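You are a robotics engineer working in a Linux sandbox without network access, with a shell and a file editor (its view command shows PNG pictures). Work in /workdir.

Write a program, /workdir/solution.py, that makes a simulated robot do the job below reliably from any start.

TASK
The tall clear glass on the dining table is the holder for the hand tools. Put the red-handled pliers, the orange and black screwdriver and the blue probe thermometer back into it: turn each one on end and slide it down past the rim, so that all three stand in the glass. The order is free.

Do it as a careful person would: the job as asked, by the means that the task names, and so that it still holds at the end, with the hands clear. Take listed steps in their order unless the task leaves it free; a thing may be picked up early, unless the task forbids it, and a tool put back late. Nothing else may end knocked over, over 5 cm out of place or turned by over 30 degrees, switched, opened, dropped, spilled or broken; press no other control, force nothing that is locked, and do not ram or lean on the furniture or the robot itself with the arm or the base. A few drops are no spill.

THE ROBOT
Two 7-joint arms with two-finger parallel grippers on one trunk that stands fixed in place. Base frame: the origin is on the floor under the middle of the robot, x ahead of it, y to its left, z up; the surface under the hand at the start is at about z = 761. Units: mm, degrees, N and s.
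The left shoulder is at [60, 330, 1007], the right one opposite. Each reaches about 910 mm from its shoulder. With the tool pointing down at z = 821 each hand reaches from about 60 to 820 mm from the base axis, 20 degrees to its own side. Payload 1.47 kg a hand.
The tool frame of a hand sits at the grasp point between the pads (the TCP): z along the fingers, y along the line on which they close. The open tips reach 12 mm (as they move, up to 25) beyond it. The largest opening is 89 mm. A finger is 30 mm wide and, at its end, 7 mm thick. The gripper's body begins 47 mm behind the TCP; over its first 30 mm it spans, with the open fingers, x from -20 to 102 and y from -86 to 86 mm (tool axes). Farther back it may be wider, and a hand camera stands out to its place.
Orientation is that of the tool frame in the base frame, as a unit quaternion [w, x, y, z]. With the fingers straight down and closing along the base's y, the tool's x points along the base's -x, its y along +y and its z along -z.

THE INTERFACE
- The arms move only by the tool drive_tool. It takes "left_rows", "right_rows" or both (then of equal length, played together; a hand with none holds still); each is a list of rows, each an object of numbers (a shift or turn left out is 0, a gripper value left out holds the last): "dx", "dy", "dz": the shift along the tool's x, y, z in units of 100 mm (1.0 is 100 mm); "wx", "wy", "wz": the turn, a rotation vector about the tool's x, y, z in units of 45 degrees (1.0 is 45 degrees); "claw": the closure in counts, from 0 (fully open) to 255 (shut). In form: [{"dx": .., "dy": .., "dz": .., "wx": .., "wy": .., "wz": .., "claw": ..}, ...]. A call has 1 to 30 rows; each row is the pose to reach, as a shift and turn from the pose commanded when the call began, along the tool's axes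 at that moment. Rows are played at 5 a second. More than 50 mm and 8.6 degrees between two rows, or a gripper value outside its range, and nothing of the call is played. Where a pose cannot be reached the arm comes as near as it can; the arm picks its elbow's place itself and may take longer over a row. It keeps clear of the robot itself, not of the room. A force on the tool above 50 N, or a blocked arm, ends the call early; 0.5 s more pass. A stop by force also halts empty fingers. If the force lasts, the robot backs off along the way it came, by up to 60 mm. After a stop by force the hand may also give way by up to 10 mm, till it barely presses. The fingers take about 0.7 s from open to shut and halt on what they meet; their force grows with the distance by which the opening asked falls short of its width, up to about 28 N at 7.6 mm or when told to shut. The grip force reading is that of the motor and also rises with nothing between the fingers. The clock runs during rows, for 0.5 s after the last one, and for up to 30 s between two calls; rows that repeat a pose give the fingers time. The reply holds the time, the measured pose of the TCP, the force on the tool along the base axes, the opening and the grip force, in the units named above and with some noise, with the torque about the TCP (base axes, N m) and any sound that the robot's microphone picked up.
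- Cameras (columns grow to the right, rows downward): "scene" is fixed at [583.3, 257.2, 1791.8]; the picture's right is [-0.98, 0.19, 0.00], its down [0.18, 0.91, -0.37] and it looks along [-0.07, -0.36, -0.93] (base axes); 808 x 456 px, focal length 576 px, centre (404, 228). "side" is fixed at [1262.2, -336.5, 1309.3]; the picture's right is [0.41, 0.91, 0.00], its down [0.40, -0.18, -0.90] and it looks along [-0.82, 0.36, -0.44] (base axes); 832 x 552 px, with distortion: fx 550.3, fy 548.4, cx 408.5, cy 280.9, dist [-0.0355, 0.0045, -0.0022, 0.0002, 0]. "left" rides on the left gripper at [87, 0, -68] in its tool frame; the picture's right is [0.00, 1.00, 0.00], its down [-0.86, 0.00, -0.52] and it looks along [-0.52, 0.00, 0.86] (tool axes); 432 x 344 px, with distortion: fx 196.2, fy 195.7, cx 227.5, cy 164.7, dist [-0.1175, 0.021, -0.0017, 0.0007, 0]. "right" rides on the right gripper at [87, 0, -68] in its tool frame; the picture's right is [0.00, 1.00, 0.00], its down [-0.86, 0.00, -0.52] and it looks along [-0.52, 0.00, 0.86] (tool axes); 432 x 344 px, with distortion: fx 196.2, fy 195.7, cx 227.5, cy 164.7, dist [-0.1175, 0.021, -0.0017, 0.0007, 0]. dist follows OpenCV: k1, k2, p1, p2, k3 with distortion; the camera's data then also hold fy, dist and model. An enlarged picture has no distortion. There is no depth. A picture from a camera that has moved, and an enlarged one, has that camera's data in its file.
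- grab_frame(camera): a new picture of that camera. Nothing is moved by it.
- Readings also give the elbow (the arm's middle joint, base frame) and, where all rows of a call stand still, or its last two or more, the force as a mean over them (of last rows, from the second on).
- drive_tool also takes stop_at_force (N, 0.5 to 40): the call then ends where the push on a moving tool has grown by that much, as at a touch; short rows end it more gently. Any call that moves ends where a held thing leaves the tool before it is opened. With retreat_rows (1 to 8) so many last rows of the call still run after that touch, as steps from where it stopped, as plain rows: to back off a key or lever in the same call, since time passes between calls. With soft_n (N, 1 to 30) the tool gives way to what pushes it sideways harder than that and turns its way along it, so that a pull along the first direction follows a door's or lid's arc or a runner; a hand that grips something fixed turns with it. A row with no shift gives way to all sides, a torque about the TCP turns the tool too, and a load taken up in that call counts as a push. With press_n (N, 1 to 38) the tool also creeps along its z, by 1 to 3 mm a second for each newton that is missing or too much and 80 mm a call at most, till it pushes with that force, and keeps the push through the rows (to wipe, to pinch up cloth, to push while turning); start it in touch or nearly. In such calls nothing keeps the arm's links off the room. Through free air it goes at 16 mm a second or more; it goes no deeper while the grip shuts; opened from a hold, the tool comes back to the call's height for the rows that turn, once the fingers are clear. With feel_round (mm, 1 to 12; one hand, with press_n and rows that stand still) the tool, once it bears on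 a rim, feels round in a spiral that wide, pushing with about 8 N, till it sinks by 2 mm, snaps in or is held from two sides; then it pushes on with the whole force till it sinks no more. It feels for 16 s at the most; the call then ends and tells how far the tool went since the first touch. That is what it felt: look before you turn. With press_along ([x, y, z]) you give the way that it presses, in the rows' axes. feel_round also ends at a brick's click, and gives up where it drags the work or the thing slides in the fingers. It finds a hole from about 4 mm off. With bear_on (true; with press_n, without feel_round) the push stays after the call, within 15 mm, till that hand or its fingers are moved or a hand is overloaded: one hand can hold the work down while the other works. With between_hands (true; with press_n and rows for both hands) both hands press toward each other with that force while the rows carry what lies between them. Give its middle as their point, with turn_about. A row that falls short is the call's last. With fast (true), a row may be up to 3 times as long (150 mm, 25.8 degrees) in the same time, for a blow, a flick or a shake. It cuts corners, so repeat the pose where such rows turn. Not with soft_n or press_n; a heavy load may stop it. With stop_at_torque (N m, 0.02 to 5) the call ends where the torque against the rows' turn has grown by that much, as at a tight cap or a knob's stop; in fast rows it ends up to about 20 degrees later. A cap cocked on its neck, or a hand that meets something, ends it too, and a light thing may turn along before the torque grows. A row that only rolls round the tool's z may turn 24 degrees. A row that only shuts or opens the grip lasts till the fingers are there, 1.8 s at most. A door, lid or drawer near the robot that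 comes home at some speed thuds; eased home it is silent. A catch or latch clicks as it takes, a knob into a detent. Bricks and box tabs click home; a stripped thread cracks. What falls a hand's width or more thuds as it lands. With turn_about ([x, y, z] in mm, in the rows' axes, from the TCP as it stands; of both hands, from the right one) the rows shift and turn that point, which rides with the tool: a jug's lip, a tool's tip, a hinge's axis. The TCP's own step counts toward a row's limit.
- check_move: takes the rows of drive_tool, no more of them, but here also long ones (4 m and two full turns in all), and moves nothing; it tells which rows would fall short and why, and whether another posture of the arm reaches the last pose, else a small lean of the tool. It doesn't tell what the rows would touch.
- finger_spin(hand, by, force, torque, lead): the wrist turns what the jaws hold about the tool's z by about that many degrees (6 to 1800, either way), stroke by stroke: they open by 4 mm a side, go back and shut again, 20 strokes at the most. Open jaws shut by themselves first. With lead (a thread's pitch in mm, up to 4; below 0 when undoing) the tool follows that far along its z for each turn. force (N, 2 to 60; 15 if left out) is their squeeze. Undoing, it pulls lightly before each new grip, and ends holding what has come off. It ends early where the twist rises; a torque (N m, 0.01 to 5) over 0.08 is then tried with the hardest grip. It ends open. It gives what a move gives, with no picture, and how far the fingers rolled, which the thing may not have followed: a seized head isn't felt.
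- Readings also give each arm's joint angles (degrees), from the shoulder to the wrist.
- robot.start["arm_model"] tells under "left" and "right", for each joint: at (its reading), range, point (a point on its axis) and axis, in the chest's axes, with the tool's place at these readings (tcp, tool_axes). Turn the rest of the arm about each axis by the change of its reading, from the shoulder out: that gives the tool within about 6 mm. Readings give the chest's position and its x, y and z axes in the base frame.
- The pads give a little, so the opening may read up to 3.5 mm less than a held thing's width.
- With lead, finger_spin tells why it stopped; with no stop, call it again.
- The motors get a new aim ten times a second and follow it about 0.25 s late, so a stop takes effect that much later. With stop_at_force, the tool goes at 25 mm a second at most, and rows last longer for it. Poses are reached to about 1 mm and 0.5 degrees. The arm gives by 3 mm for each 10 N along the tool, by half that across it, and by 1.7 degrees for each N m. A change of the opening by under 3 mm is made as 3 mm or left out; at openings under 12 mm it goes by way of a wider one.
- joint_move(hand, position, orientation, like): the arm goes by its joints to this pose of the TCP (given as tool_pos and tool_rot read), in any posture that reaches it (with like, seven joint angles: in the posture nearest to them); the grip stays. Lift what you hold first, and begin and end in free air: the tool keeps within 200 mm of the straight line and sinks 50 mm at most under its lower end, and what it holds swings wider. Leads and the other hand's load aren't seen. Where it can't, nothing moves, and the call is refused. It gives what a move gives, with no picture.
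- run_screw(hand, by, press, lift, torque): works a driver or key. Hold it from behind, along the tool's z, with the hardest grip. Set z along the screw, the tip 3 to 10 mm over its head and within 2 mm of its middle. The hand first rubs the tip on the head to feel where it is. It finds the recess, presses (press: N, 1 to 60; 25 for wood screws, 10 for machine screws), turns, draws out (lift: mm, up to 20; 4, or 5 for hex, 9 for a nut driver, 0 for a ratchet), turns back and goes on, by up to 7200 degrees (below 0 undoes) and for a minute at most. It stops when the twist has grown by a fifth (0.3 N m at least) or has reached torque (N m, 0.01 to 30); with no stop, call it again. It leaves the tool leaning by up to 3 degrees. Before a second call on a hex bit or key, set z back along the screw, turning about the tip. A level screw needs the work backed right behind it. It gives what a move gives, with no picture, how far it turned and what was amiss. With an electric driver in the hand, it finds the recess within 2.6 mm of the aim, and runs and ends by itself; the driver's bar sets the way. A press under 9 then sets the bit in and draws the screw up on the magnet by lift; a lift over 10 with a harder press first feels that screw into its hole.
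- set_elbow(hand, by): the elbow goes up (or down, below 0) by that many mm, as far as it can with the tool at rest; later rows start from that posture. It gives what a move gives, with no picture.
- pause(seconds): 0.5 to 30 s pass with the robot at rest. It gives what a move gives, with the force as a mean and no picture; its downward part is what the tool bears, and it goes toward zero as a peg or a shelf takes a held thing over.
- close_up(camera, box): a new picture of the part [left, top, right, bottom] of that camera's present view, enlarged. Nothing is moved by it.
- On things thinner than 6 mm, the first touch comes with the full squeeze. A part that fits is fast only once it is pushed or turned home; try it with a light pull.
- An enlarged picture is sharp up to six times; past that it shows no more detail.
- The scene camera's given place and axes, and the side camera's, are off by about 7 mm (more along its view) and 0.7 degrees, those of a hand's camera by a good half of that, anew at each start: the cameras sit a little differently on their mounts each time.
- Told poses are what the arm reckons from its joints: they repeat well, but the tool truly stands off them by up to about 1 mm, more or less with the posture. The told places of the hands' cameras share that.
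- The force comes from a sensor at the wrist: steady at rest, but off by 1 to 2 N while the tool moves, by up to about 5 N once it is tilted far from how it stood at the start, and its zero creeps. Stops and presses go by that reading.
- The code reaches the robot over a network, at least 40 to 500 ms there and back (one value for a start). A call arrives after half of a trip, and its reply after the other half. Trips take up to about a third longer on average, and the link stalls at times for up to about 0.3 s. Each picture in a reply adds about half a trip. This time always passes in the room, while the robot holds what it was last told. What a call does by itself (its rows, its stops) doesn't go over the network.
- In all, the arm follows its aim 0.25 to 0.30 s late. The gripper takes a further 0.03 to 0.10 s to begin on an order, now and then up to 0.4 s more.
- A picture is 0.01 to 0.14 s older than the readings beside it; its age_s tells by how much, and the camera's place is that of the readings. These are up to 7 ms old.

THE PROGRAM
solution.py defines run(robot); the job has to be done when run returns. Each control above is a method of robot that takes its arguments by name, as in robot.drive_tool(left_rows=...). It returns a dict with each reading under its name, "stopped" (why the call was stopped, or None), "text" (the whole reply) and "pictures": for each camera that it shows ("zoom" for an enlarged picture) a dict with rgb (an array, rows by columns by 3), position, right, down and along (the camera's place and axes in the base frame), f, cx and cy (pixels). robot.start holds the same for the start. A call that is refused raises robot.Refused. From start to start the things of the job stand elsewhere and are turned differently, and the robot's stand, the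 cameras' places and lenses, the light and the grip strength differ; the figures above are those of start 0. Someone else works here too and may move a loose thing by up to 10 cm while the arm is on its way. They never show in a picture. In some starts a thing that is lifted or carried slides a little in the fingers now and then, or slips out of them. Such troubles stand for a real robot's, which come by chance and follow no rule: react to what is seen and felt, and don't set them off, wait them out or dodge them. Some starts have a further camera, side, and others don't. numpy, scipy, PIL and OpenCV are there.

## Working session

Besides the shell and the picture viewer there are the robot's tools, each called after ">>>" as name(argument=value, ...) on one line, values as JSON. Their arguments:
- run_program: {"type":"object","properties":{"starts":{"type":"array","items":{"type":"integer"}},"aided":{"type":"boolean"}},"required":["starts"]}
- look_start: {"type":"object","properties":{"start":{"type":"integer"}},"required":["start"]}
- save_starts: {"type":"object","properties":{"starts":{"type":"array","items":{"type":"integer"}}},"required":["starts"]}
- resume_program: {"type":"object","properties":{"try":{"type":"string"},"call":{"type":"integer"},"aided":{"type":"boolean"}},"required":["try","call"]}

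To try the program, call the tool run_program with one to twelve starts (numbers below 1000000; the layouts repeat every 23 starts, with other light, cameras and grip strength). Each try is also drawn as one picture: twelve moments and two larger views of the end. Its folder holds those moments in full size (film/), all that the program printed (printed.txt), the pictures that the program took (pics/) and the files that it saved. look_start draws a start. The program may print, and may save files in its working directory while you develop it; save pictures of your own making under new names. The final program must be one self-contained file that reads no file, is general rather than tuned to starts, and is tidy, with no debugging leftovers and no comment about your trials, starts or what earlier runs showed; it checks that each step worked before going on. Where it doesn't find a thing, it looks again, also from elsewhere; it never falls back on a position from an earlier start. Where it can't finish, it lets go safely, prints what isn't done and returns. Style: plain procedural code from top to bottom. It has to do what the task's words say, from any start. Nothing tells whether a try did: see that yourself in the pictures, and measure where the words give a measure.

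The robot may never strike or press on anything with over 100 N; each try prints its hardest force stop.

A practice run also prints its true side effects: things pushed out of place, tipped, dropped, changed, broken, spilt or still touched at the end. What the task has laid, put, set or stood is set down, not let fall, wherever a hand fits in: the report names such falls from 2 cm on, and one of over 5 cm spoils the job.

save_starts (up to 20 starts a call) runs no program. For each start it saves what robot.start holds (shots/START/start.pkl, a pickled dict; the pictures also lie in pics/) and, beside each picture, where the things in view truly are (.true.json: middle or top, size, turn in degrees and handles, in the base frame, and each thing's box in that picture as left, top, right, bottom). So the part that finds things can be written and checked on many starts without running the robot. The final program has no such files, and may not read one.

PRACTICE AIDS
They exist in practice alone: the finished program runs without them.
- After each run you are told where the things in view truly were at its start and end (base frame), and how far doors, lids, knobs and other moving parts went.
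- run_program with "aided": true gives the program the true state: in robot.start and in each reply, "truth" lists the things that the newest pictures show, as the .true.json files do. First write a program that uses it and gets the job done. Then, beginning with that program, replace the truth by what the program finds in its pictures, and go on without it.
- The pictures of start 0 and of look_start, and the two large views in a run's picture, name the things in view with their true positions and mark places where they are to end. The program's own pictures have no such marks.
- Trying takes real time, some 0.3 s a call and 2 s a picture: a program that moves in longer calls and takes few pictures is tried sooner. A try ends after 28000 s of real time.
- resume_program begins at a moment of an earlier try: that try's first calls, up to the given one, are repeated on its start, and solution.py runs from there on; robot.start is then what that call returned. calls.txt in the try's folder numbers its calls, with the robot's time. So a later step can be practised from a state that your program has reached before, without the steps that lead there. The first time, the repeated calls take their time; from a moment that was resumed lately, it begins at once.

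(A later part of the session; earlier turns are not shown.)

```bash
cd /workdir/dev; ls; cat build.sh; wc -l p*.py; cat p1_arm.py
```

```text
base.py
build.sh
chairs.py
common.py
ed.py
ev.sh
exp1.py
jobs.pkl
kin0.py
kin1.py
logs.py
mkjobs.py
mm.py
mont.py
p1_arm.py
p2_plan.py
p3_move.py
p4_cam.py
p5_table.py
p6_see.py
p7_main.py
p8_dbg.py
p9_drag.py
proto_main.py
seats.py
t_area.py
t_cal.py
t_cal2.py
t_col.py
t_col2.py
t_dbg.py
t_droop.py
t_find.py
t_fit.py
t_forms.py
t_g2.py
t_gerr.py
t_glass.py
t_hand.py
t_map.py
t_moved.py
t_none.py
t_plan.py
t_seat.py
t_shape.py
t_stand.py
t_tint.py
tr.sh
truthjob.py
wrap.py
#!/bin/bash
cd /workdir/dev
if [ "$1" = final ]; then
  cat p1_arm.py p2_plan.py p3_move.py p4_cam.py p5_table.py p6_see.py p7_main.py | grep -v '# DBG$' > ../solution.py
else
  cat p1_arm.py p2_plan.py p3_move.py p4_cam.py p5_table.py p6_see.py p7_main.py p8_dbg.py > ../solution.py
fi
python3 -m py_compile ../solution.py && wc -l ../solution.py
   274 p1_arm.py
   456 p2_plan.py
   112 p3_move.py
   122 p4_cam.py
   119 p5_table.py
   278 p6_see.py
   499 p7_main.py
    63 p8_dbg.py
    20 p9_drag.py
    98 proto_main.py
  2041 total
"""Stand the pliers, the screwdriver and the probe thermometer in the tall glass on the dining table.

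The pattern of the tablecloth ties the cameras together and gives the table's height and extent. Tools are found by
fitting their coloured outlines, the glass by its rim and sides. Each tool is taken by its handle, turned on end,
measured in the fingers and slid down into the glass under a light force stop. A tool that lies awkwardly is first
laid or dragged to a better place. After every move the robot looks again at where all things are.

Lengths are in mm, poses are 4 x 4 matrices in the base frame, and solid things are sets of balls (x, y, z, radius).
"""
import itertools

import cv2
import numpy as np
from scipy import ndimage, optimize
from scipy.spatial.distance import cdist
from scipy.spatial.transform import Rotation

HANDS = ("left", "right")
CAMERAS = HANDS + ("scene",)
UP = np.array([0.0, 0.0, 1.0])
TABLE_Z = 761.0

# The glass: height, thickness of its bottom, outer radii and thickness of its wall (mm).
GLASS_HEIGHT, GLASS_FLOOR = 150.0, 8.0
GLASS_DEPTH = GLASS_HEIGHT - GLASS_FLOOR
RIM_RADIUS, FOOT_RADIUS, GLASS_WALL = 38.5, 30.0, 3.5

RED, ORANGE, BLUE, BLACK, STEEL = range(5)


def chain(stations, colour, step=6.0):
    """Balls (x, y, z, radius, colour) along the stations of a tool's part, and their mirror images in y and z."""
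    x, y, z, radius = np.array(stations, float).T
    at = np.linspace(x[0], x[-1], max(2, round((x[-1] - x[0]) / step) + 1))
    return [(a, left * np.interp(a, x, y), low * np.interp(a, x, z), np.interp(a, x, radius), colour)
            for left in (1, -1)[:1 + y.any()] for low in (1, -1)[:1 + z.any()] for a in at]


def swung_open(parts, angle):
    """The pliers' balls with each half turned by this angle (degrees) about their hinge."""
    halves = (parts[:, 0] - HINGE
              + 1j * parts[:, 1]) * np.exp(1j * np.radians(angle) * np.sign(parts[:, 1] * (parts[:, 0] - HINGE)))
    return np.column_stack([halves.real + HINGE, halves.imag, parts[:, 2:]])


# A tool's frame has its origin at the rear end, x towards the tip and z towards the side it lies on.
#   height, droop: of its axis as it lies
#   gap: between the finger tips and the table as it is taken
#   grip, balance, pinch: where along it to hold it for the glass, to lay it elsewhere, and at most to drag it
#   leans: (lean of the fingers towards the tip, camera on the tip's side or not) for the glass, with their cost
#   seat: where its axis is to pass the glass's rim and floor, ahead of and left of the middle as the hand sees it
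HINGE = 131.0
LIGHT_LEANS = {(10, 1): 0.4, (20, 1): 0.0, (32, 1): 0.3, (42, 1): 1.2, (10, -1): 0.4}
# The heavy pliers stay put only if the pads lie squarely on their handles.
PLIERS = dict(
    name="pliers", length=174.0, width=55.0, height=8.0, droop=-1.2, gap=1.0,
    grip=20.0, balance=(70.0, 92.0), pinch=90.0, leans={(2, 1): 0.2, (2, -1): 0.0}, seat=((15, 0), (2, 0)),
    parts=np.array(chain([(6, 20.3, 0, 6.2), (35, 20.8, 0, 6.7), (70, 18.2, 0, 7.1), (94, 14.5, 0, 8.2)], RED)
                   + chain([(106, 10, 0, 5), (122, 5, 0, 6), (145, 6, 0, 6), (169, 1, 0, 5)], STEEL, step=9)))
SCREWDRIVER = dict(
    name="screwdriver", length=204.0, width=33.0, height=14.5, droop=3.3, gap=4.0,
    grip=30.0, balance=(50.0, 35.0), pinch=170.0, leans=LIGHT_LEANS, seat=((8, 0), (-16, 0)),
    parts=np.array(chain([(10.5, 4.7, 4.7, 10.5), (14.5, 4.8, 4.8, 10.6)], ORANGE, step=4)
                   + chain([(24, 0, 0, 16), (56, 0, 0, 16), (70, 0, 0, 14)], BLACK, step=7.5)
                   + chain([(81, 4.0, 4.0, 7.8), (87, 4.0, 4.0, 7.8), (94.5, 4.4, 4.4, 8)], ORANGE, step=4.5)
                   + chain([(106, 0, 0, 3), (201, 0, 0, 3)], STEEL, step=8)))
THERMOMETER = dict(
    name="thermometer", length=215.0, width=32.0, height=8.0, droop=0.0, gap=1.0,
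    grip=34.0, balance=(55.0,), pinch=190.0, leans=LIGHT_LEANS, seat=((-19, 0), (-16, 9)),
    parts=np.array(chain([(4.5, 11.5, 3.5, 4.5), (95.5, 11.5, 3.5, 4.5)], BLUE, step=5.5)
                   + chain([(8, 0, 0, 8), (92, 0, 0, 8)], BLUE,
                           step=8) + chain([(103, 0, 0, 2), (213, 0, 0, 2)], STEEL, step=8)))
# On its narrow side the thermometer is taken by its faces, well ahead of its button.
THERMOMETER_ON_EDGE = dict(
    THERMOMETER, width=16.0, height=16.0, gap=7.0, grip=54.0, balance=(68.0,), seat=((-16, 0), (-16, 9)),
    leans={(10, 1): 0.3, (20, 1): 0.0, (30, 1): 0.3, (10, -1): 0.4}, parts=THERMOMETER["parts"][:, [0, 2, 1, 3, 4]])
# The forms in which each tool may be found, in the order in which the tools go into the glass.
FORMS = {"pliers": [dict(PLIERS, parts=swung_open(PLIERS["parts"], angle)) for angle in np.arange(0, 19, 1.75)],
         "screwdriver": [SCREWDRIVER], "thermometer": [THERMOMETER, THERMOMETER_ON_EDGE]}

# The hand behind its fingers as balls in the tool frame, and the robot's own stand in the base frame.
HAND_BALLS = np.array([(0, 56, -45, 26), (0, -56, -45, 26), (0, 0, -70, 30), (0, 35, -90, 38), (0, -35, -90, 38),
                       (45, 0, -72, 26), (82, 0, -70, 28), (0, 0, -140, 48), (-42, 0, -125, 28),
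                       (0, 0, -195, 48), (0, 0, -247, 52)], float)
STAND_BALLS = np.array([(-90, 0, z, 45) for z in range(780, 1700, 60)]
                       + [(60, y, 660, 120) for y in range(-420, 421, 70)], float)

HOVER = 80.0  # height from which the hand goes down to a lying tool
OVER_RIM = 22.0  # how high the tip passes over the rim
STAND_OFF = 80.0  # how far before the glass a tool is brought upright
LET_GO = 14.0  # by how much the fingers open to let a tool go
LONGEST_DROP = 15.0  # how far a tool may slide down by itself where the hand can't follow it into the glass
DETOUR_COST = 3.5  # what a straight plan may cost beyond the best, before laying the tool elsewhere is weighed
DRAG_COST = 9.0  # likewise, before dragging it is weighed
MOST_TRIES = 12  # how often a tool is taken up at the most
FULL_OPENING = 88.7
CHAIR_HEIGHT = 300.0  # over the table

# Where the hands look at the table from: degrees round from the robot's side, distance, and the camera's rolls.
ALL_ROLLS = range(-150, 181, 30)
STATIONS = ((25, 600, (-30, 0, 30)), (70, 520, (-120, -90, -60, 60, 90, 120)), (-10, 480, ALL_ROLLS),
            (45, 700, ALL_ROLLS))

# Maps of the table: the corner and cell size (mm), and the number of cells along x and y.
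MAP_CORNER, MAP_CELL, MAP_SHAPE = np.array([0.0, -750.0]), 2.5, (520, 720)


# ---------------------------------------------------------------- geometry

def unit(v):
    return v / np.linalg.norm(v, axis=-1, keepdims=True)


def level(angle):
    """The level direction at this angle (radians) from the base's x."""
    return np.array([np.cos(angle), np.sin(angle), 0.0])


def bearing(v):
    return np.arctan2(v[1], v[0])


def frame(origin, x, z):
    """The pose with this origin and x axis, and with its z axis as near to z as can be."""
    x = unit(np.asarray(x, float))
    y = unit(np.cross(z, x))
    pose = np.eye(4)
    pose[:3] = np.stack([x, y, np.cross(x, y), origin], 1)
    return pose


def step(shift=(0, 0, 0), turn=(0, 0, 0)):
    """The pose made of a shift (mm) and a rotation vector (degrees)."""
    pose = np.eye(4)
    pose[:3, :3] = Rotation.from_rotvec(turn, degrees=True).as_matrix()
    pose[:3, 3] = shift
    return pose


def shifted(pose, shift):
    pose = pose.copy()
    pose[:3, 3] += shift
    return pose


def carried(pose, points):
    """Points, or balls with their radius, taken from the frame of a pose (or of many) to the base frame."""
    points = np.asarray(points, float)
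    moved = points[..., :3] @ np.swapaxes(pose[..., :3, :3], -1, -2) + pose[..., None, :3, 3]
    extra = np.broadcast_to(points[..., 3:], moved.shape[:-1] + (points.shape[-1] - 3,))
    return np.concatenate([moved, extra], -1)


def apart(a, b):
    """Distance (mm) and angle (degrees) between two poses."""
    turn = Rotation.from_matrix(a[:3, :3].T @ b[:3, :3]).magnitude()
    return np.linalg.norm(a[:3, 3] - b[:3, 3]), np.degrees(turn)


def lying(job, tool, x, y, yaw):
    """The pose of a tool that lies on the table with its rear end at x, y."""
    return frame([x, y, job["table"] + tool["height"]], level(yaw), -UP) @ drooping(tool)


def drooping(tool):
    """How a lying tool's axis tips from the level, about its handle."""
    return step((30, 0, 0), (0, -tool["droop"], 0)) @ step((-30, 0, 0))


def tip_of(tool, pose):
    return pose[:3, 3] + tool["length"] * pose[:3, 0]


def balls_of(tool, pose, every=1):
    return carried(pose, tool["parts"][::every, :4])


def gripped(tool):
    """The form that a tool takes between the fingers, which shut the pliers."""
    return PLIERS if tool["name"] == "pliers" else tool


# ---------------------------------------------------------------- the arms' kinematics

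def about_z(angle):
    c, s, o = np.cos(angle), np.sin(angle), np.zeros_like(angle)
    return np.stack([c, -s, o, s, c, o, o, o, o + 1], -1).reshape(np.shape(angle) + (3, 3))


def about_y(angle):
    c, s, o = np.cos(angle), np.sin(angle), np.zeros_like(angle)
    return np.stack([c, o, s, o, o + 1, o, -s, o, c], -1).reshape(np.shape(angle) + (3, 3))


def measure_arm(start, hand):
    """Link vectors of an arm with all joints at zero, where its axes lie along z and y in turn."""
    model = start["arm_model"][hand]
    undo, points, signs = np.eye(4), [], []
    for axis, point, angle in zip(model["axis"], model["point"], model["at"]):
        points.append(carried(undo, [point])[0])
        signs.append(np.sign((undo[:3, :3] @ axis).sum()))
        undo = undo @ step(point, -angle * unit(np.array(axis))) @ step(-np.array(point))
    flat = np.array([1, 0, 1])
    low, high = np.array(model["range"]).T
    return dict(shoulder=points[0] + start["chest position"], signs=np.array(signs),
                upper=(points[3] - points[0]) * flat, fore=(points[5] - points[3]) * flat,
                hand=(carried(undo, [model["tcp"]])[0] - points[5]) * flat,
                axes=np.round(undo[:3, :3] @ np.array(model["tool_axes"]).T),
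                low=np.maximum(low, [-175, -110, -175, 0, -175, -80, -175]),
                high=np.minimum(high, [175, 110, 175, 170, 175, 150, 175]))


def forward(arm, joints):
    """Tool poses, elbows and wrists for rows of joint angles."""
    q = np.radians(np.atleast_2d(joints) * arm["signs"]).T
    upper = about_z(q[0]) @ about_y(q[1]) @ about_z(q[2])
    fore = upper @ about_y(q[3])
    hand = fore @ about_z(q[4]) @ about_y(q[5])
    elbow = arm["shoulder"] + upper @ arm["upper"]
    wrist = elbow + fore @ arm["fore"]
    pose = np.tile(np.eye(4), (len(elbow), 1, 1))
    pose[:, :3, :3] = hand @ about_z(q[6]) @ arm["axes"]
    pose[:, :3, 3] = wrist + hand @ arm["hand"]
    return pose, elbow, wrist


def straight_elbow(arm):
    """The elbow's angle (radians) with the arm stretched."""
    return np.arctan2(arm["upper"][0], arm["upper"][2]) - np.arctan2(arm["fore"][0], arm["fore"][2])


def inverse(arm, pose):
    """Postures that reach a pose: for each angle of the last joint, the others follow in closed form."""
    q7 = np.radians(np.arange(-174.0, 175.0, 2.0))
    hand = pose[:3, :3] @ arm["axes"].T @ about_z(-q7)
    span = pose[:3, 3] - hand @ arm["hand"] - arm["shoulder"]
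    a, b = np.linalg.norm(arm["upper"]), np.linalg.norm(arm["fore"])
    cosine = ((span ** 2).sum(1) - a * a - b * b) / (2 * a * b)
    q4 = np.arccos(np.clip(cosine, -1, 1)) + straight_elbow(arm)
    in_fore = about_y(-q4) @ arm["upper"] + arm["fore"]
    in_hand = np.einsum("nji,nj->ni", hand, span)
    sine = -in_hand[:, 1] / in_fore[:, 0]
    valid = (abs(cosine) < 1) & (abs(sine) < 1)
    q7, hand, q4, in_fore, in_hand, sine = (np.concatenate([v[valid]] * 2)
                                            for v in (q7, hand, q4, in_fore, in_hand, sine))
    q5 = np.where(np.arange(len(sine)) < len(sine) / 2, np.arcsin(sine), np.pi - np.arcsin(sine))
    q6 = np.arctan2(in_fore[:, 0] * np.cos(q5), in_fore[:, 2]) - np.arctan2(in_hand[:, 0], in_hand[:, 2])
    upper = hand @ about_y(-q6) @ about_z(-q5) @ about_y(-q4)
    found = [np.stack([np.arctan2(k * upper[:, 1, 2], k * upper[:, 0, 2]),
                       k * np.arccos(np.clip(upper[:, 2, 2], -1, 1)),
                       np.arctan2(k * upper[:, 2, 1], -k * upper[:, 2, 0]), q4, q5, q6, q7], 1) for k in (1, -1)]
    joints = (np.degrees(np.vstack(found)) * arm["signs"] + 180) % 360 - 180
    usable = ((joints > arm["low"] + 5) & (joints < arm["high"] - 5)).all(1) & (abs(joints[:, 2]) < 120)
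    return joints[usable & (joints[:, 3] > np.degrees(straight_elbow(arm)) + 8)]


def arm_balls(arm, joints):
    """Tool poses, and balls that cover hand and links, for rows of joint angles."""
    pose, elbow, wrist = forward(arm, joints)
    links = [wrist + k * (elbow - wrist) for k in (0, 0.25, 0.5, 0.75, 1)] + [(elbow + arm["shoulder"]) / 2]
    links = np.concatenate([np.stack(links, 1), np.full((len(pose), len(links), 1), 65.0)], -1)
    return pose, np.concatenate([carried(pose, HAND_BALLS), links], 1)


def finger_reach(opening):
    """How far the finger tips stand out beyond the TCP: they swing on an arc as they close."""
    return np.sqrt(55.0 ** 2 - (opening / 2 - 8.9) ** 2) - 30.0


def finger_balls(opening):
    tip = finger_reach(opening)
    return np.array([(x, side * (opening / 2 + r - 0.5), tip - back, r) for side in (1, -1)
                     for back, r, across in ((4, 4.5, (-11, -4, 4, 11)), (15, 6, (-9, 0, 9)),
                                             (30, 9, (-7, 7))) for x in across])
```

```bash
cd /workdir/dev; cat p2_plan.py
```

```text
# ---------------------------------------------------------------- what is in the way

def other(hand):
    return HANDS[1 - HANDS.index(hand)]


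def glass_balls(job):
    if job["glass"] is None:
        return np.zeros((0, 4))
    heights = np.linspace(20, GLASS_HEIGHT - 20, 7)
    radii = np.interp(heights, [0, GLASS_HEIGHT], [FOOT_RADIUS, RIM_RADIUS]) + 2
    wall = [(*job["glass"], job["table"] + h, r) for h, r in zip(heights, radii)]
    rim = [(*(rim_centre(job) + RIM_RADIUS * level(a)), 4) for a in np.linspace(0, 2 * np.pi, 16, endpoint=False)]
    return np.array(wall + rim)


def rim_centre(job):
    return np.array([*job["glass"], job["table"] + GLASS_HEIGHT])


def obstacles(job, but=None):
    """Balls that cover the stand, the glass and the tools other than one."""
    return np.vstack([STAND_BALLS, glass_balls(job)] + [tool_balls(job, name) for name in job["tools"] if name != but])


def tool_balls(job, name):
    return balls_of(job["forms"][name], job["tools"][name])


def gap_between(balls, others):
    """The least gap between each set of balls and the others."""
    flat = balls.reshape(-1, 4)
    gaps = (cdist(flat[:, :3], others[:, :3]) - others[:, 3]).min(1) - flat[:, 3]
    return gaps.reshape(balls.shape[:-1]).min(-1)


def over_table(job, balls):
    return (balls[..., 2] - balls[..., 3]).min(-1) - job["table"]


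def map_value(chart, points):
    cells = np.round((points[..., :2] - MAP_CORNER) / MAP_CELL).astype(int)
    return chart[cells[..., 0].clip(0, chart.shape[0] - 1), cells[..., 1].clip(0, chart.shape[1] - 1)]


def trespass(job, balls):
    """How far low parts stand out over the table's edge, where the chairs are."""
    beyond = balls[..., 3] - map_value(job["roaming"], balls)
    low = job["table"] + CHAIR_HEIGHT - balls[..., 2] + balls[..., 3]
    return np.maximum(np.minimum(beyond, low), 0).max(-1)


def below(value, limit):
    """A cost that is nothing from the limit on, and one at zero."""
    return (np.maximum(limit - value, 0) / limit) ** 2


# ---------------------------------------------------------------- choosing postures and paths

def strain(arm, joints):
    """The cost of postures by how near they are to limits, to a stretched arm or to a twisted one."""
    margins = np.minimum(joints - arm["low"], arm["high"] - joints)
    bend = joints[:, 3] - np.degrees(straight_elbow(arm))
    return (3 * below(margins, 25).sum(1) + 6 * below(bend, 32)
            + 0.6 * (joints[:, 2] / 90) ** 2 + 0.3 * (joints[:, 4] / 90) ** 2)


def postures(job, hand, poses, others):
    """The cheapest run of postures through these poses, as (cost, postures), or None."""
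    arm = job["arms"][hand]
    totals, runs = np.zeros(1), [[]]
    for pose in poses:
        joints = inverse(arm, pose)
        if not len(joints):
            return None
        costs = np.tile(strain(arm, joints)[:, None] / len(poses), (1, len(runs))) + totals
        if runs[0]:
            change = abs(joints[:, None] - np.array([run[-1] for run in runs])).max(-1)
            costs += np.where(change < 60, (change / 50) ** 2, np.inf)
        best = np.argsort(costs.min(1))[:36:3]
        balls = arm_balls(arm, joints[best])[1]
        links = balls[:, len(HAND_BALLS):]
        room = np.minimum(gap_between(links, others), over_table(job, links))
        extra = np.where(room > 10, 3 * below(room, 70) + (trespass(job, balls) / 70) ** 2, np.inf)
        totals = costs[best].min(1) + extra / len(poses)
        runs = [runs[costs[i].argmin()] + [joints[i]] for i in best]
    return (totals.min(), runs[totals.argmin()]) if np.isfinite(totals.min()) else None


def path_cost(job, hand, stops, others):
    """The cost of going through these postures by the joints, or infinity if something is in the way."""
    arm = job["arms"][hand]
    legs = [np.linspace(a, b, 2 + int(abs(b - a).max() / 4)) for a, b in zip(stops, stops[1:])]
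    pose, balls = arm_balls(arm, np.vstack(legs))
    ends = carried(pose, [(0, 30, 0, 28), (0, -30, 0, 28)])
    overhang = 0.0
    if job["held"] and job["held"]["hand"] == hand:
        load = balls_of(job["held"]["tool"], pose @ job["held"]["in_hand"], 2)
        ends = np.concatenate([ends, load], 1)
        overhang = below(map_value(job["area"], load[:, len(load[0]) // 2]), 100).mean()
    balls = np.concatenate([balls, ends], 1)
    room = np.minimum(gap_between(balls, others), over_table(job, balls))
    if room.min() < min(10, room[0] - 2, room[-1] - 2):
        return np.inf
    length = sum(abs(b - a).max() for a, b in zip(stops, stops[1:])) / 200
    length += np.linalg.norm(np.diff(pose[:, :3, 3], axis=0), axis=1).sum() / 600
    near = below(room, 60)
    return length + 8 * near.mean() + 4 * near.max() + (trespass(job, balls).max() / 70) ** 2 + 2 * overhang


def find_path(job, hand, goal):
    """Postures to pass on the way to the goal, or None."""
    arm, begin = job["arms"][hand], joints_of(job, hand)
    idle = arm_balls(job["arms"][other(hand)], joints_of(job, other(hand)))[1][0]
    others = np.vstack([obstacles(job), idle])
    best = [begin, begin + (goal - begin) / 3, goal - (goal - begin) / 3, goal]
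    cost = path_cost(job, hand, best, others)
    chance = np.random.default_rng(0)
    for attempt in range(400):
        if attempt >= 120 and np.isfinite(cost):
            break
        spread = chance.choice([4, 10, 20]) if np.isfinite(cost) else 30
        nudge = chance.normal(0, spread, 7) * chance.choice([0, 1], 7)
        stops = list(best)
        for k in ([1], [2], [1, 2])[attempt % 3]:
            stops[k] = np.clip(stops[k] + nudge, arm["low"] + 6, arm["high"] - 6)
        new_cost = path_cost(job, hand, stops, others) if min(q[3] for q in stops[1:3]) > 32 else np.inf
        if new_cost < cost - 0.02:
            best, cost = stops, new_cost
    return best[1:] if np.isfinite(cost) else None


# ---------------------------------------------------------------- choosing grips

def make_grip(tool, at, lean, side, roll=0.0):
    """The hand's pose in a tool's frame: fingers leaning towards the tip, camera on the tip's side if side is 1."""
    gap = 1.0 if roll else tool["gap"]
    sine, cosine = np.sin(np.radians(abs(roll))), np.cos(np.radians(roll))
    depth = (tool["height"] - gap - (tool["width"] / 2 + 7) * sine) / cosine - 15 * np.sin(np.radians(abs(lean)))
    return (np.linalg.inv(drooping(tool)) @ step((at, 0, 0), (roll, 0, 0)) @ step((0, 0, depth), (0, lean, 0))
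            @ step((0, 0, -finger_reach(tool["width"])), (0, 0, 0 if side > 0 else 180)))


def hover_over(pose, grip, height=HOVER):
    """The hand's pose before it goes down to this grip on a lying tool."""
    return shifted(pose @ grip,
                   height * unit(np.cross(level(bearing(pose[:3, 0])), (pose @ grip)[:3, 1])) * -np.sign(grip[0, 0]))


def between_fingers(tool, grip):
    """The balls of a tool that the fingers of this grip pass, in the hand's frame."""
    balls = balls_of(tool, np.linalg.inv(grip))
    return balls[(abs(balls[:, 0]) < 15 + balls[:, 3] / 2) & (balls[:, 2] < 25 + balls[:, 3])]


def span_at(tool, grip):
    """How wide a tool is where the fingers of this grip pass it."""
    _, y, _, radius = between_fingers(tool, grip).T
    return 2 * (abs(y) + radius).max(initial=0)


def bite(tool, grip):
    """How far both finger tips of this grip reach past the points at which they touch a tool."""
    _, y, z, radius = between_fingers(tool, grip).T
    sides = [side * y + radius for side in (1, -1)]
    return min(25 - z[edge > edge.max(initial=0) - 0.5].min(initial=25) for edge in sides)


def setbacks(job, tool, hand, grip):
    """The cost of a grip by how often one like it has failed on this tool."""
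    return 0.4 * sum(name == tool["name"] and side == hand and sum(apart(old, grip)) < 8
                     for name, side, old in job["failed"])


def reach_for(job, hand, tool, pose, grip, others):
    """Cost, hover posture and finger opening for taking or laying down a tool with this grip, or None."""
    down, hover = pose @ grip, hover_over(pose, grip)
    found = postures(job, hand, [down, hover], others)
    if found is None:
        return None
    way = np.stack([shifted(down, k * (hover - down)[:3, 3]) for k in (0, 0.15, 0.3, 0.6, 1)])
    room = gap_between(carried(way, HAND_BALLS), others).min()
    width, best = span_at(tool, grip), None
    for side in np.minimum((11, 8, 5), (FULL_OPENING - width) / 2):
        spare = min(side, gap_between(carried(way, finger_balls(width + 2 * side)), others).min())
        if best is None or spare > best[0]:
            best = spare, width + 2 * side
    if room < 4 or best[0] < 0.5 or over_table(job, carried(down, HAND_BALLS)) < 4:
        return None
    return found[0] + 3 * below(room, 35) + 3 * below(best[0], 8), found[1][1], best[1]


def standing(job, tool, heading, foot, slope, height):
    """The pose of a tool on end, the side it lay on towards the heading and its tip so high over the glass's floor.

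    foot is the tip's place from the glass's middle and slope the tool's lean, both ahead and to the left.
    """
    across = np.stack([level(heading), level(heading + np.pi / 2)])
    tip = np.array([*job["glass"], job["table"] + GLASS_FLOOR + height]) + np.asarray(foot) @ across
    along = -unit(UP + np.asarray(slope) @ across)
    return frame(tip - tool["length"] * along, along, level(heading))


def slide(job, tool, heading, seat, back, height):
    """A tool's pose on its way down: leaning back by so much over the rim, then upright, and at last as in its seat."""
    at_rim, foot = np.array(seat, float)
    slope = (at_rim - foot) / GLASS_DEPTH * np.clip(1.3 * (1 - height / GLASS_DEPTH), 0, 1)
    slope[0] -= back * np.clip(3 * height / GLASS_DEPTH - 2, 0, 1)
    return standing(job, tool, heading, foot, slope, height)


def pass_height(job, heading):
    """How high over the glass's floor a tip must come in, to clear the rim and the tools that lean this way."""
    balls = np.vstack([np.zeros((0, 4))] + [tool_balls(job, name) for name in job["standing"]])
    aside = balls[:, :3] - rim_centre(job)
    in_way = (aside @ level(heading) - balls[:, 3] < -18) & (abs(aside @ level(heading + np.pi / 2)) - balls[:, 3] < 25)
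    return GLASS_DEPTH + max([OVER_RIM, *(aside[in_way, 2] + balls[in_way, 3] + 12)])


def way_in(job, hand, tool, grip, heading, seat):
    """Cost, first posture and lean back for sliding a tool into the glass with this grip and heading, or None."""
    others, ways = np.vstack([STAND_BALLS, glass_balls(job)]), []
    for back in (0.0, 0.15):
        down, half, above = (slide(job, tool, heading, seat, back, h) @ grip
                             for h in (0, 90, pass_height(job, heading)))
        found = postures(job, hand, [down, half, above, shifted(above, -STAND_OFF * level(heading))], others)
        if found:
            ways.append((found[0] + 4 * back, found[1][-1], back))
            if found[0] < 1.5:
                break
    return min(ways, key=lambda way: way[0], default=None)


def from_wall(job, balls):
    """The gap between each ball and the glass's wall, and whether the ball is outside the wall, below the rim."""
    height = balls[..., 2] - job["table"]
    wall = np.interp(height, [0, GLASS_HEIGHT], [FOOT_RADIUS, RIM_RADIUS]) - GLASS_WALL / 2
    inward = wall - np.linalg.norm(balls[..., :2] - job["glass"], axis=-1)
    gap = np.hypot(inward, np.maximum(height - GLASS_HEIGHT + GLASS_WALL / 2, 0)) - GLASS_WALL / 2 - balls[..., 3]
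    return gap, (inward < 0) & (height < GLASS_HEIGHT)


def hand_shape(tool):
    """Balls that cover the hand as it holds a tool and as it lets go."""
    return np.vstack([HAND_BALLS[:7], finger_balls(tool["width"]), finger_balls(tool["width"] + LET_GO)])


def lowest_height(job, tool, grip, heading, seat):
    """How near to the glass's floor the tip gets before the hand comes down on the rim."""
    for height in np.arange(0.0, 60.0):
        if from_wall(job, carried(slide(job, tool, heading, seat, 0, height) @ grip, hand_shape(tool)))[0].min() > 3.5:
            break
    return height


def choose_seat(job, tool, grip, heading, tried):
    """The cost and the seat, other than those tried, in which a tool and the hand have most room in the glass.

    While more tools are to come it should lean away from the hand, so that it doesn't block their way.
    Each attempt strays farther from the usual seat, and every second one keeps well off the rim.
    """
    others = np.vstack([STAND_BALLS[:1]] + [tool_balls(job, inside) for inside in job["standing"]])
    usual, chance = np.array(tool["seat"], float), np.random.default_rng(0)
    more_to_come = len(job["standing"]) < len(FORMS) - 1

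    def cost(seat):
        poses = np.array([slide(job, tool, heading, seat, 0, height) for height in (0, 20, 45, 75)])
        tips = [(*tip_of(tool, slide(job, tool, heading, seat, 0, height)), 4) for height in range(90, 171, 8)]
        balls = np.vstack([balls_of(tool, poses, 2).reshape(-1, 4), tips])
        gap, outside = from_wall(job, balls)
        crowding = 2 * below(-8 if outside.any() else gap.min() - 4 * (len(tried) % 2),
                             4) + below(gap_between(balls, others), 5)
        crowding += below(gap_between(carried(poses[0] @ grip, hand_shape(tool)), others), 6)
        again = sum(np.exp(-((seat - old) ** 2).sum() / 80) for old in tried)
        blocking = more_to_come * (below(seat[0, 0] - seat[1, 0] + 20, 28) + below(seat[0, 0] + 20, 28))
        return crowding + (((seat - usual) / [[16], [30]]) ** 2).sum() / (1 + len(tried)) + 2 * again + 3 * blocking

    seats = [usual, *chance.uniform(-22, 22, (60, 2, 2))]
    for spread in (12, 12, 6, 3, 0):
        best = min(seats, key=cost)
        seats = [best, *(best + chance.normal(0, spread, (40, 2, 2)))]
    return cost(best), best


def choose_entry(job, heading, swings, tried):
    """The best way into the glass for the held tool, as it now sits in the fingers, near this heading; or None."""
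    held = job["held"]
    tool, grip = held["tool"], np.linalg.inv(held["in_hand"])
    entries = []
    for swing in swings:
        turned = heading + np.radians(swing)
        cost, seat = choose_seat(job, tool, grip, turned, tried)
        way, lowest = way_in(job, held["hand"], tool, grip, turned, seat), lowest_height(job, tool, grip, turned, seat)
        if way and lowest <= LONGEST_DROP:
            entries.append(dict(cost=cost + way[0] + (swing / 16) ** 2 / (1 + len(tried)), heading=turned, seat=seat,
                                posture=way[1], back=way[2]))
    return min(entries, key=lambda entry: entry["cost"], default=None)


def ways_in(job, tool):
    """For each hand and lean of the fingers, the best way into the glass as (cost, heading, posture)."""
    ways = {}
    for hand in HANDS:
        for kind, grip_cost in tool["leans"].items():
            grip = make_grip(tool, tool["grip"], *kind)
            for swing in range(-40, 41, 10):
                heading = job["heading"] + np.radians(swing)
                found = way_in(job, hand, tool, grip, heading, tool["seat"])
                cost = found and found[0] + grip_cost + (swing / 16) ** 2
                if found and cost < ways.get((hand, kind), [np.inf])[0]:
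                    ways[hand, kind] = cost, heading, found[1]
    return ways


def direct_plans(job, tool, pose, ways, others):
    """Plans that take a lying tool straight to the glass, the cheapest first."""
    plans = []
    for (hand, kind), (cost, heading, posture) in ways.items():
        grip = make_grip(tool, tool["grip"], *kind)
        found = reach_for(job, hand, tool, pose, grip, others)
        if found:
            plans.append(dict(way="direct", cost=cost + found[0] + setbacks(job, tool, hand, grip), hand=hand,
                              grip=grip, posture=found[1], opening=found[2], heading=heading, next=posture))
    return sorted(plans, key=lambda plan: plan["cost"])


def any_grips(job, tool, pose, others):
    """Plans that only take a tool up, the cheapest first."""
    plans = []
    rolls = (0, -10, 10, -20, 20) if tool is SCREWDRIVER else (0,)
    for hand, at, lean, roll in itertools.product(HANDS, tool["balance"],
                                                  (-50, -40, -30, -15, -1, 1, 15, 30, 40, 50), rolls):
        grip = make_grip(tool, at, lean, np.sign(lean), roll)
        found = reach_for(job, hand, tool, pose, grip, others)
        if found:
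            cost = found[0] + (lean / 45) ** 2 + (roll / 16) ** 2 + setbacks(job, tool, hand, grip)
            plans.append(dict(cost=cost, hand=hand, grip=grip, posture=found[1], opening=found[2]))
    return sorted(plans, key=lambda plan: plan["cost"])


def place_cost(job, tool, pose, others):
    """The cost of a place on the table by how near a tool there is to the edge and to other things."""
    balls = balls_of(tool, pose, 3)
    edge, free, room = map_value(job["area"],
                                 balls).min(), map_value(job["bare"], balls).min(), gap_between(balls, others)
    return 3 * below(room, 110) + 3 * below(edge, 120) + 2 * below(free, 130), edge > 40 and free > 60 and room > 35


def resting_places(job, tool, now, ways, others):
    """Free places near a tool from which it goes easily to the glass, as (cost, pose), the cheapest first."""
    places = []
    for x, y, yaw in itertools.product(range(300, 800, 50), range(-400, 750, 50), np.radians(np.arange(0, 360, 30))):
        pose = lying(job, tool, *(np.array([x, y]) - 60 * level(yaw)[:2]), yaw)
        cost, free = place_cost(job, tool, pose, others)
        if free:
            distance, angle = apart(pose, now)
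            places.append((cost + distance / 400 + angle / 150, pose))
    good_ways = dict(sorted(ways.items(), key=lambda way: way[1][0])[:3])
    rated = []
    for cost, pose in sorted(places, key=lambda place: place[0])[:400]:
        plans = direct_plans(job, tool, pose, good_ways, others)
        if plans:
            rated.append((cost + plans[0]["cost"], pose))
    return sorted(rated, key=lambda place: place[0])


def detour_plans(job, tool, now, ways, others):
    """Plans that lay a tool at a better place on the table."""
    grips, plans = any_grips(job, tool, now, others), []
    grips = [plan for hand in HANDS for plan in [grip for grip in grips if grip["hand"] == hand][:4]]
    for cost, pose in resting_places(job, gripped(tool), now, ways, others)[:40] if grips else ():
        for plan in grips:
            found = reach_for(job, plan["hand"], gripped(tool), pose, plan["grip"], others)
            if found:
                total = plan["cost"] + found[0] + cost + abs(found[1] - plan["posture"]).max() / 150 + 1
                plans.append(dict(plan, way="detour", cost=total, place=pose, next=found[1]))
    return plans


def swung(pose, at, angle):
    """A lying tool's pose once it is turned on the table about a point so far along it."""
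    pivot = carried(pose, [(at, 0, 0)])[0]
    return step(pivot, angle * UP) @ step(-pivot) @ pose


def any_pinches(job, tool, now, others):
    """Plans that pinch a tool's shaft squarely, or its handle even askew, swinging it round; the cheapest first."""
    plans, room = [], gap_between(balls_of(tool, now), others)
    for at, skew in itertools.product(np.arange(tool["grip"], tool["pinch"], 15), (0, -20, 20, -38, 38)):
        swing = np.array([swung(now, at, angle) for angle in np.linspace(0, skew, 6)])
        if gap_between(balls_of(tool, swing), others).min() < min(room, 10):
            continue
        for hand, lean, roll in itertools.product(HANDS, (-60, -48, -35, -15, -1, 1, 15, 35, 48, 60),
                                                  (0, -12, 12, -24, 24)):
            square = make_grip(dict(tool, gap=1.0), at, lean, np.sign(lean), roll)
            grip = np.linalg.inv(now) @ swing[-1] @ square
            width = span_at(tool, square)
            holds = bite(tool, square) > 2 and span_at(tool, grip) > width - 1 and (width > 12 or roll == skew == 0)
            found = holds and reach_for(job, hand, tool, now, grip, others)
            if found:
                cost = found[0] + (lean / 50) ** 2 + (roll / 16) ** 2 + (skew / 30) ** 2
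                cost += 4 * below(bite(tool, square), 9) + setbacks(job, tool, hand, grip)
                plans.append(dict(cost=cost, hand=hand, grip=grip, posture=found[1], opening=found[2],
                                  at=at, swung=swing[-1], square=square))
    return sorted(plans, key=lambda plan: plan["cost"])


def drag_plans(job, tool, now, others):
    """Plans that drag a tool over the table, towards an arm and away from what is beside it."""
    shoulders, plans = np.array([arm["shoulder"] for arm in job["arms"].values()]), []
    least_room = min(gap_between(balls_of(tool, now), others), 10)
    for plan in any_pinches(job, tool, now, others)[:12]:
        hand, square, goals = plan["hand"], plan["square"], []
        for distance, towards, turn in itertools.product((50, 90, 130), np.radians(np.arange(0, 360, 30)),
                                                         (-25, 0, 25)):
            place = shifted(swung(plan["swung"], plan["at"], turn), distance * level(towards))
            far = cdist(carried(place, [(50, 0, 0)]), shoulders).min()
            cost = place_cost(job, tool, place, others)[0] + 4 * below(900 - far, 250) + (turn / 40) ** 2
            goals.append((cost, place))
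        for cost, place in sorted(goals, key=lambda goal: goal[0])[:25]:
            way = np.array(rows_through(plan["swung"] @ square, [place @ square], 12, 5))
            balls = np.concatenate([balls_of(tool, way @ np.linalg.inv(square)), carried(way, hand_shape(tool))], 1)
            found = gap_between(balls, others).min() >= least_room and reach_for(job, hand, tool, place, square, others)
            if found and postures(job, hand, [plan["swung"] @ square, way[len(way) // 2], way[-1]], others):
                total = plan["cost"] + found[0] + cost + DRAG_COST
                plans.append(dict(plan, way="drag", cost=total, place=place, next=found[1]))
                break
    return plans


def choose_plan(job, name):
    """How to take a tool: straight to the glass or, if that is awkward, first to a better place; or None."""
    tool, now, others = job["forms"][name], job["tools"][name], obstacles(job, name)
    ways = ways_in(job, gripped(tool))
    if not ways:
        return None
    least = min(way[0] for way in ways.values())
    plans = direct_plans(job, tool, now, ways, others)
    if all(plan["cost"] > least + DETOUR_COST for plan in plans):
        plans += detour_plans(job, tool, now, ways, others)
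    if all(plan["cost"] > least + DRAG_COST for plan in plans):
        plans += drag_plans(job, tool, now, others)
    return min(plans, key=lambda plan: plan["cost"], default=None)


def choose_heading(job):
    """The side from which all tools go in: one that suits both arms, or else the arm that reaches the glass."""
    grip = make_grip(SCREWDRIVER, SCREWDRIVER["grip"], 20, 1)
    outward, rated = bearing(job["glass"]), []
    for heading in outward + np.radians(np.arange(-50, 51, 5)):
        found = [way_in(job, hand, SCREWDRIVER, grip, heading, SCREWDRIVER["seat"]) for hand in HANDS]
        costs = sorted(min(way[0], 6) if way else 7 for way in found)
        rated.append((2 * costs[0] + costs[1] + ((heading - outward) / 0.6) ** 2, heading))
    return min(rated)[1]
```

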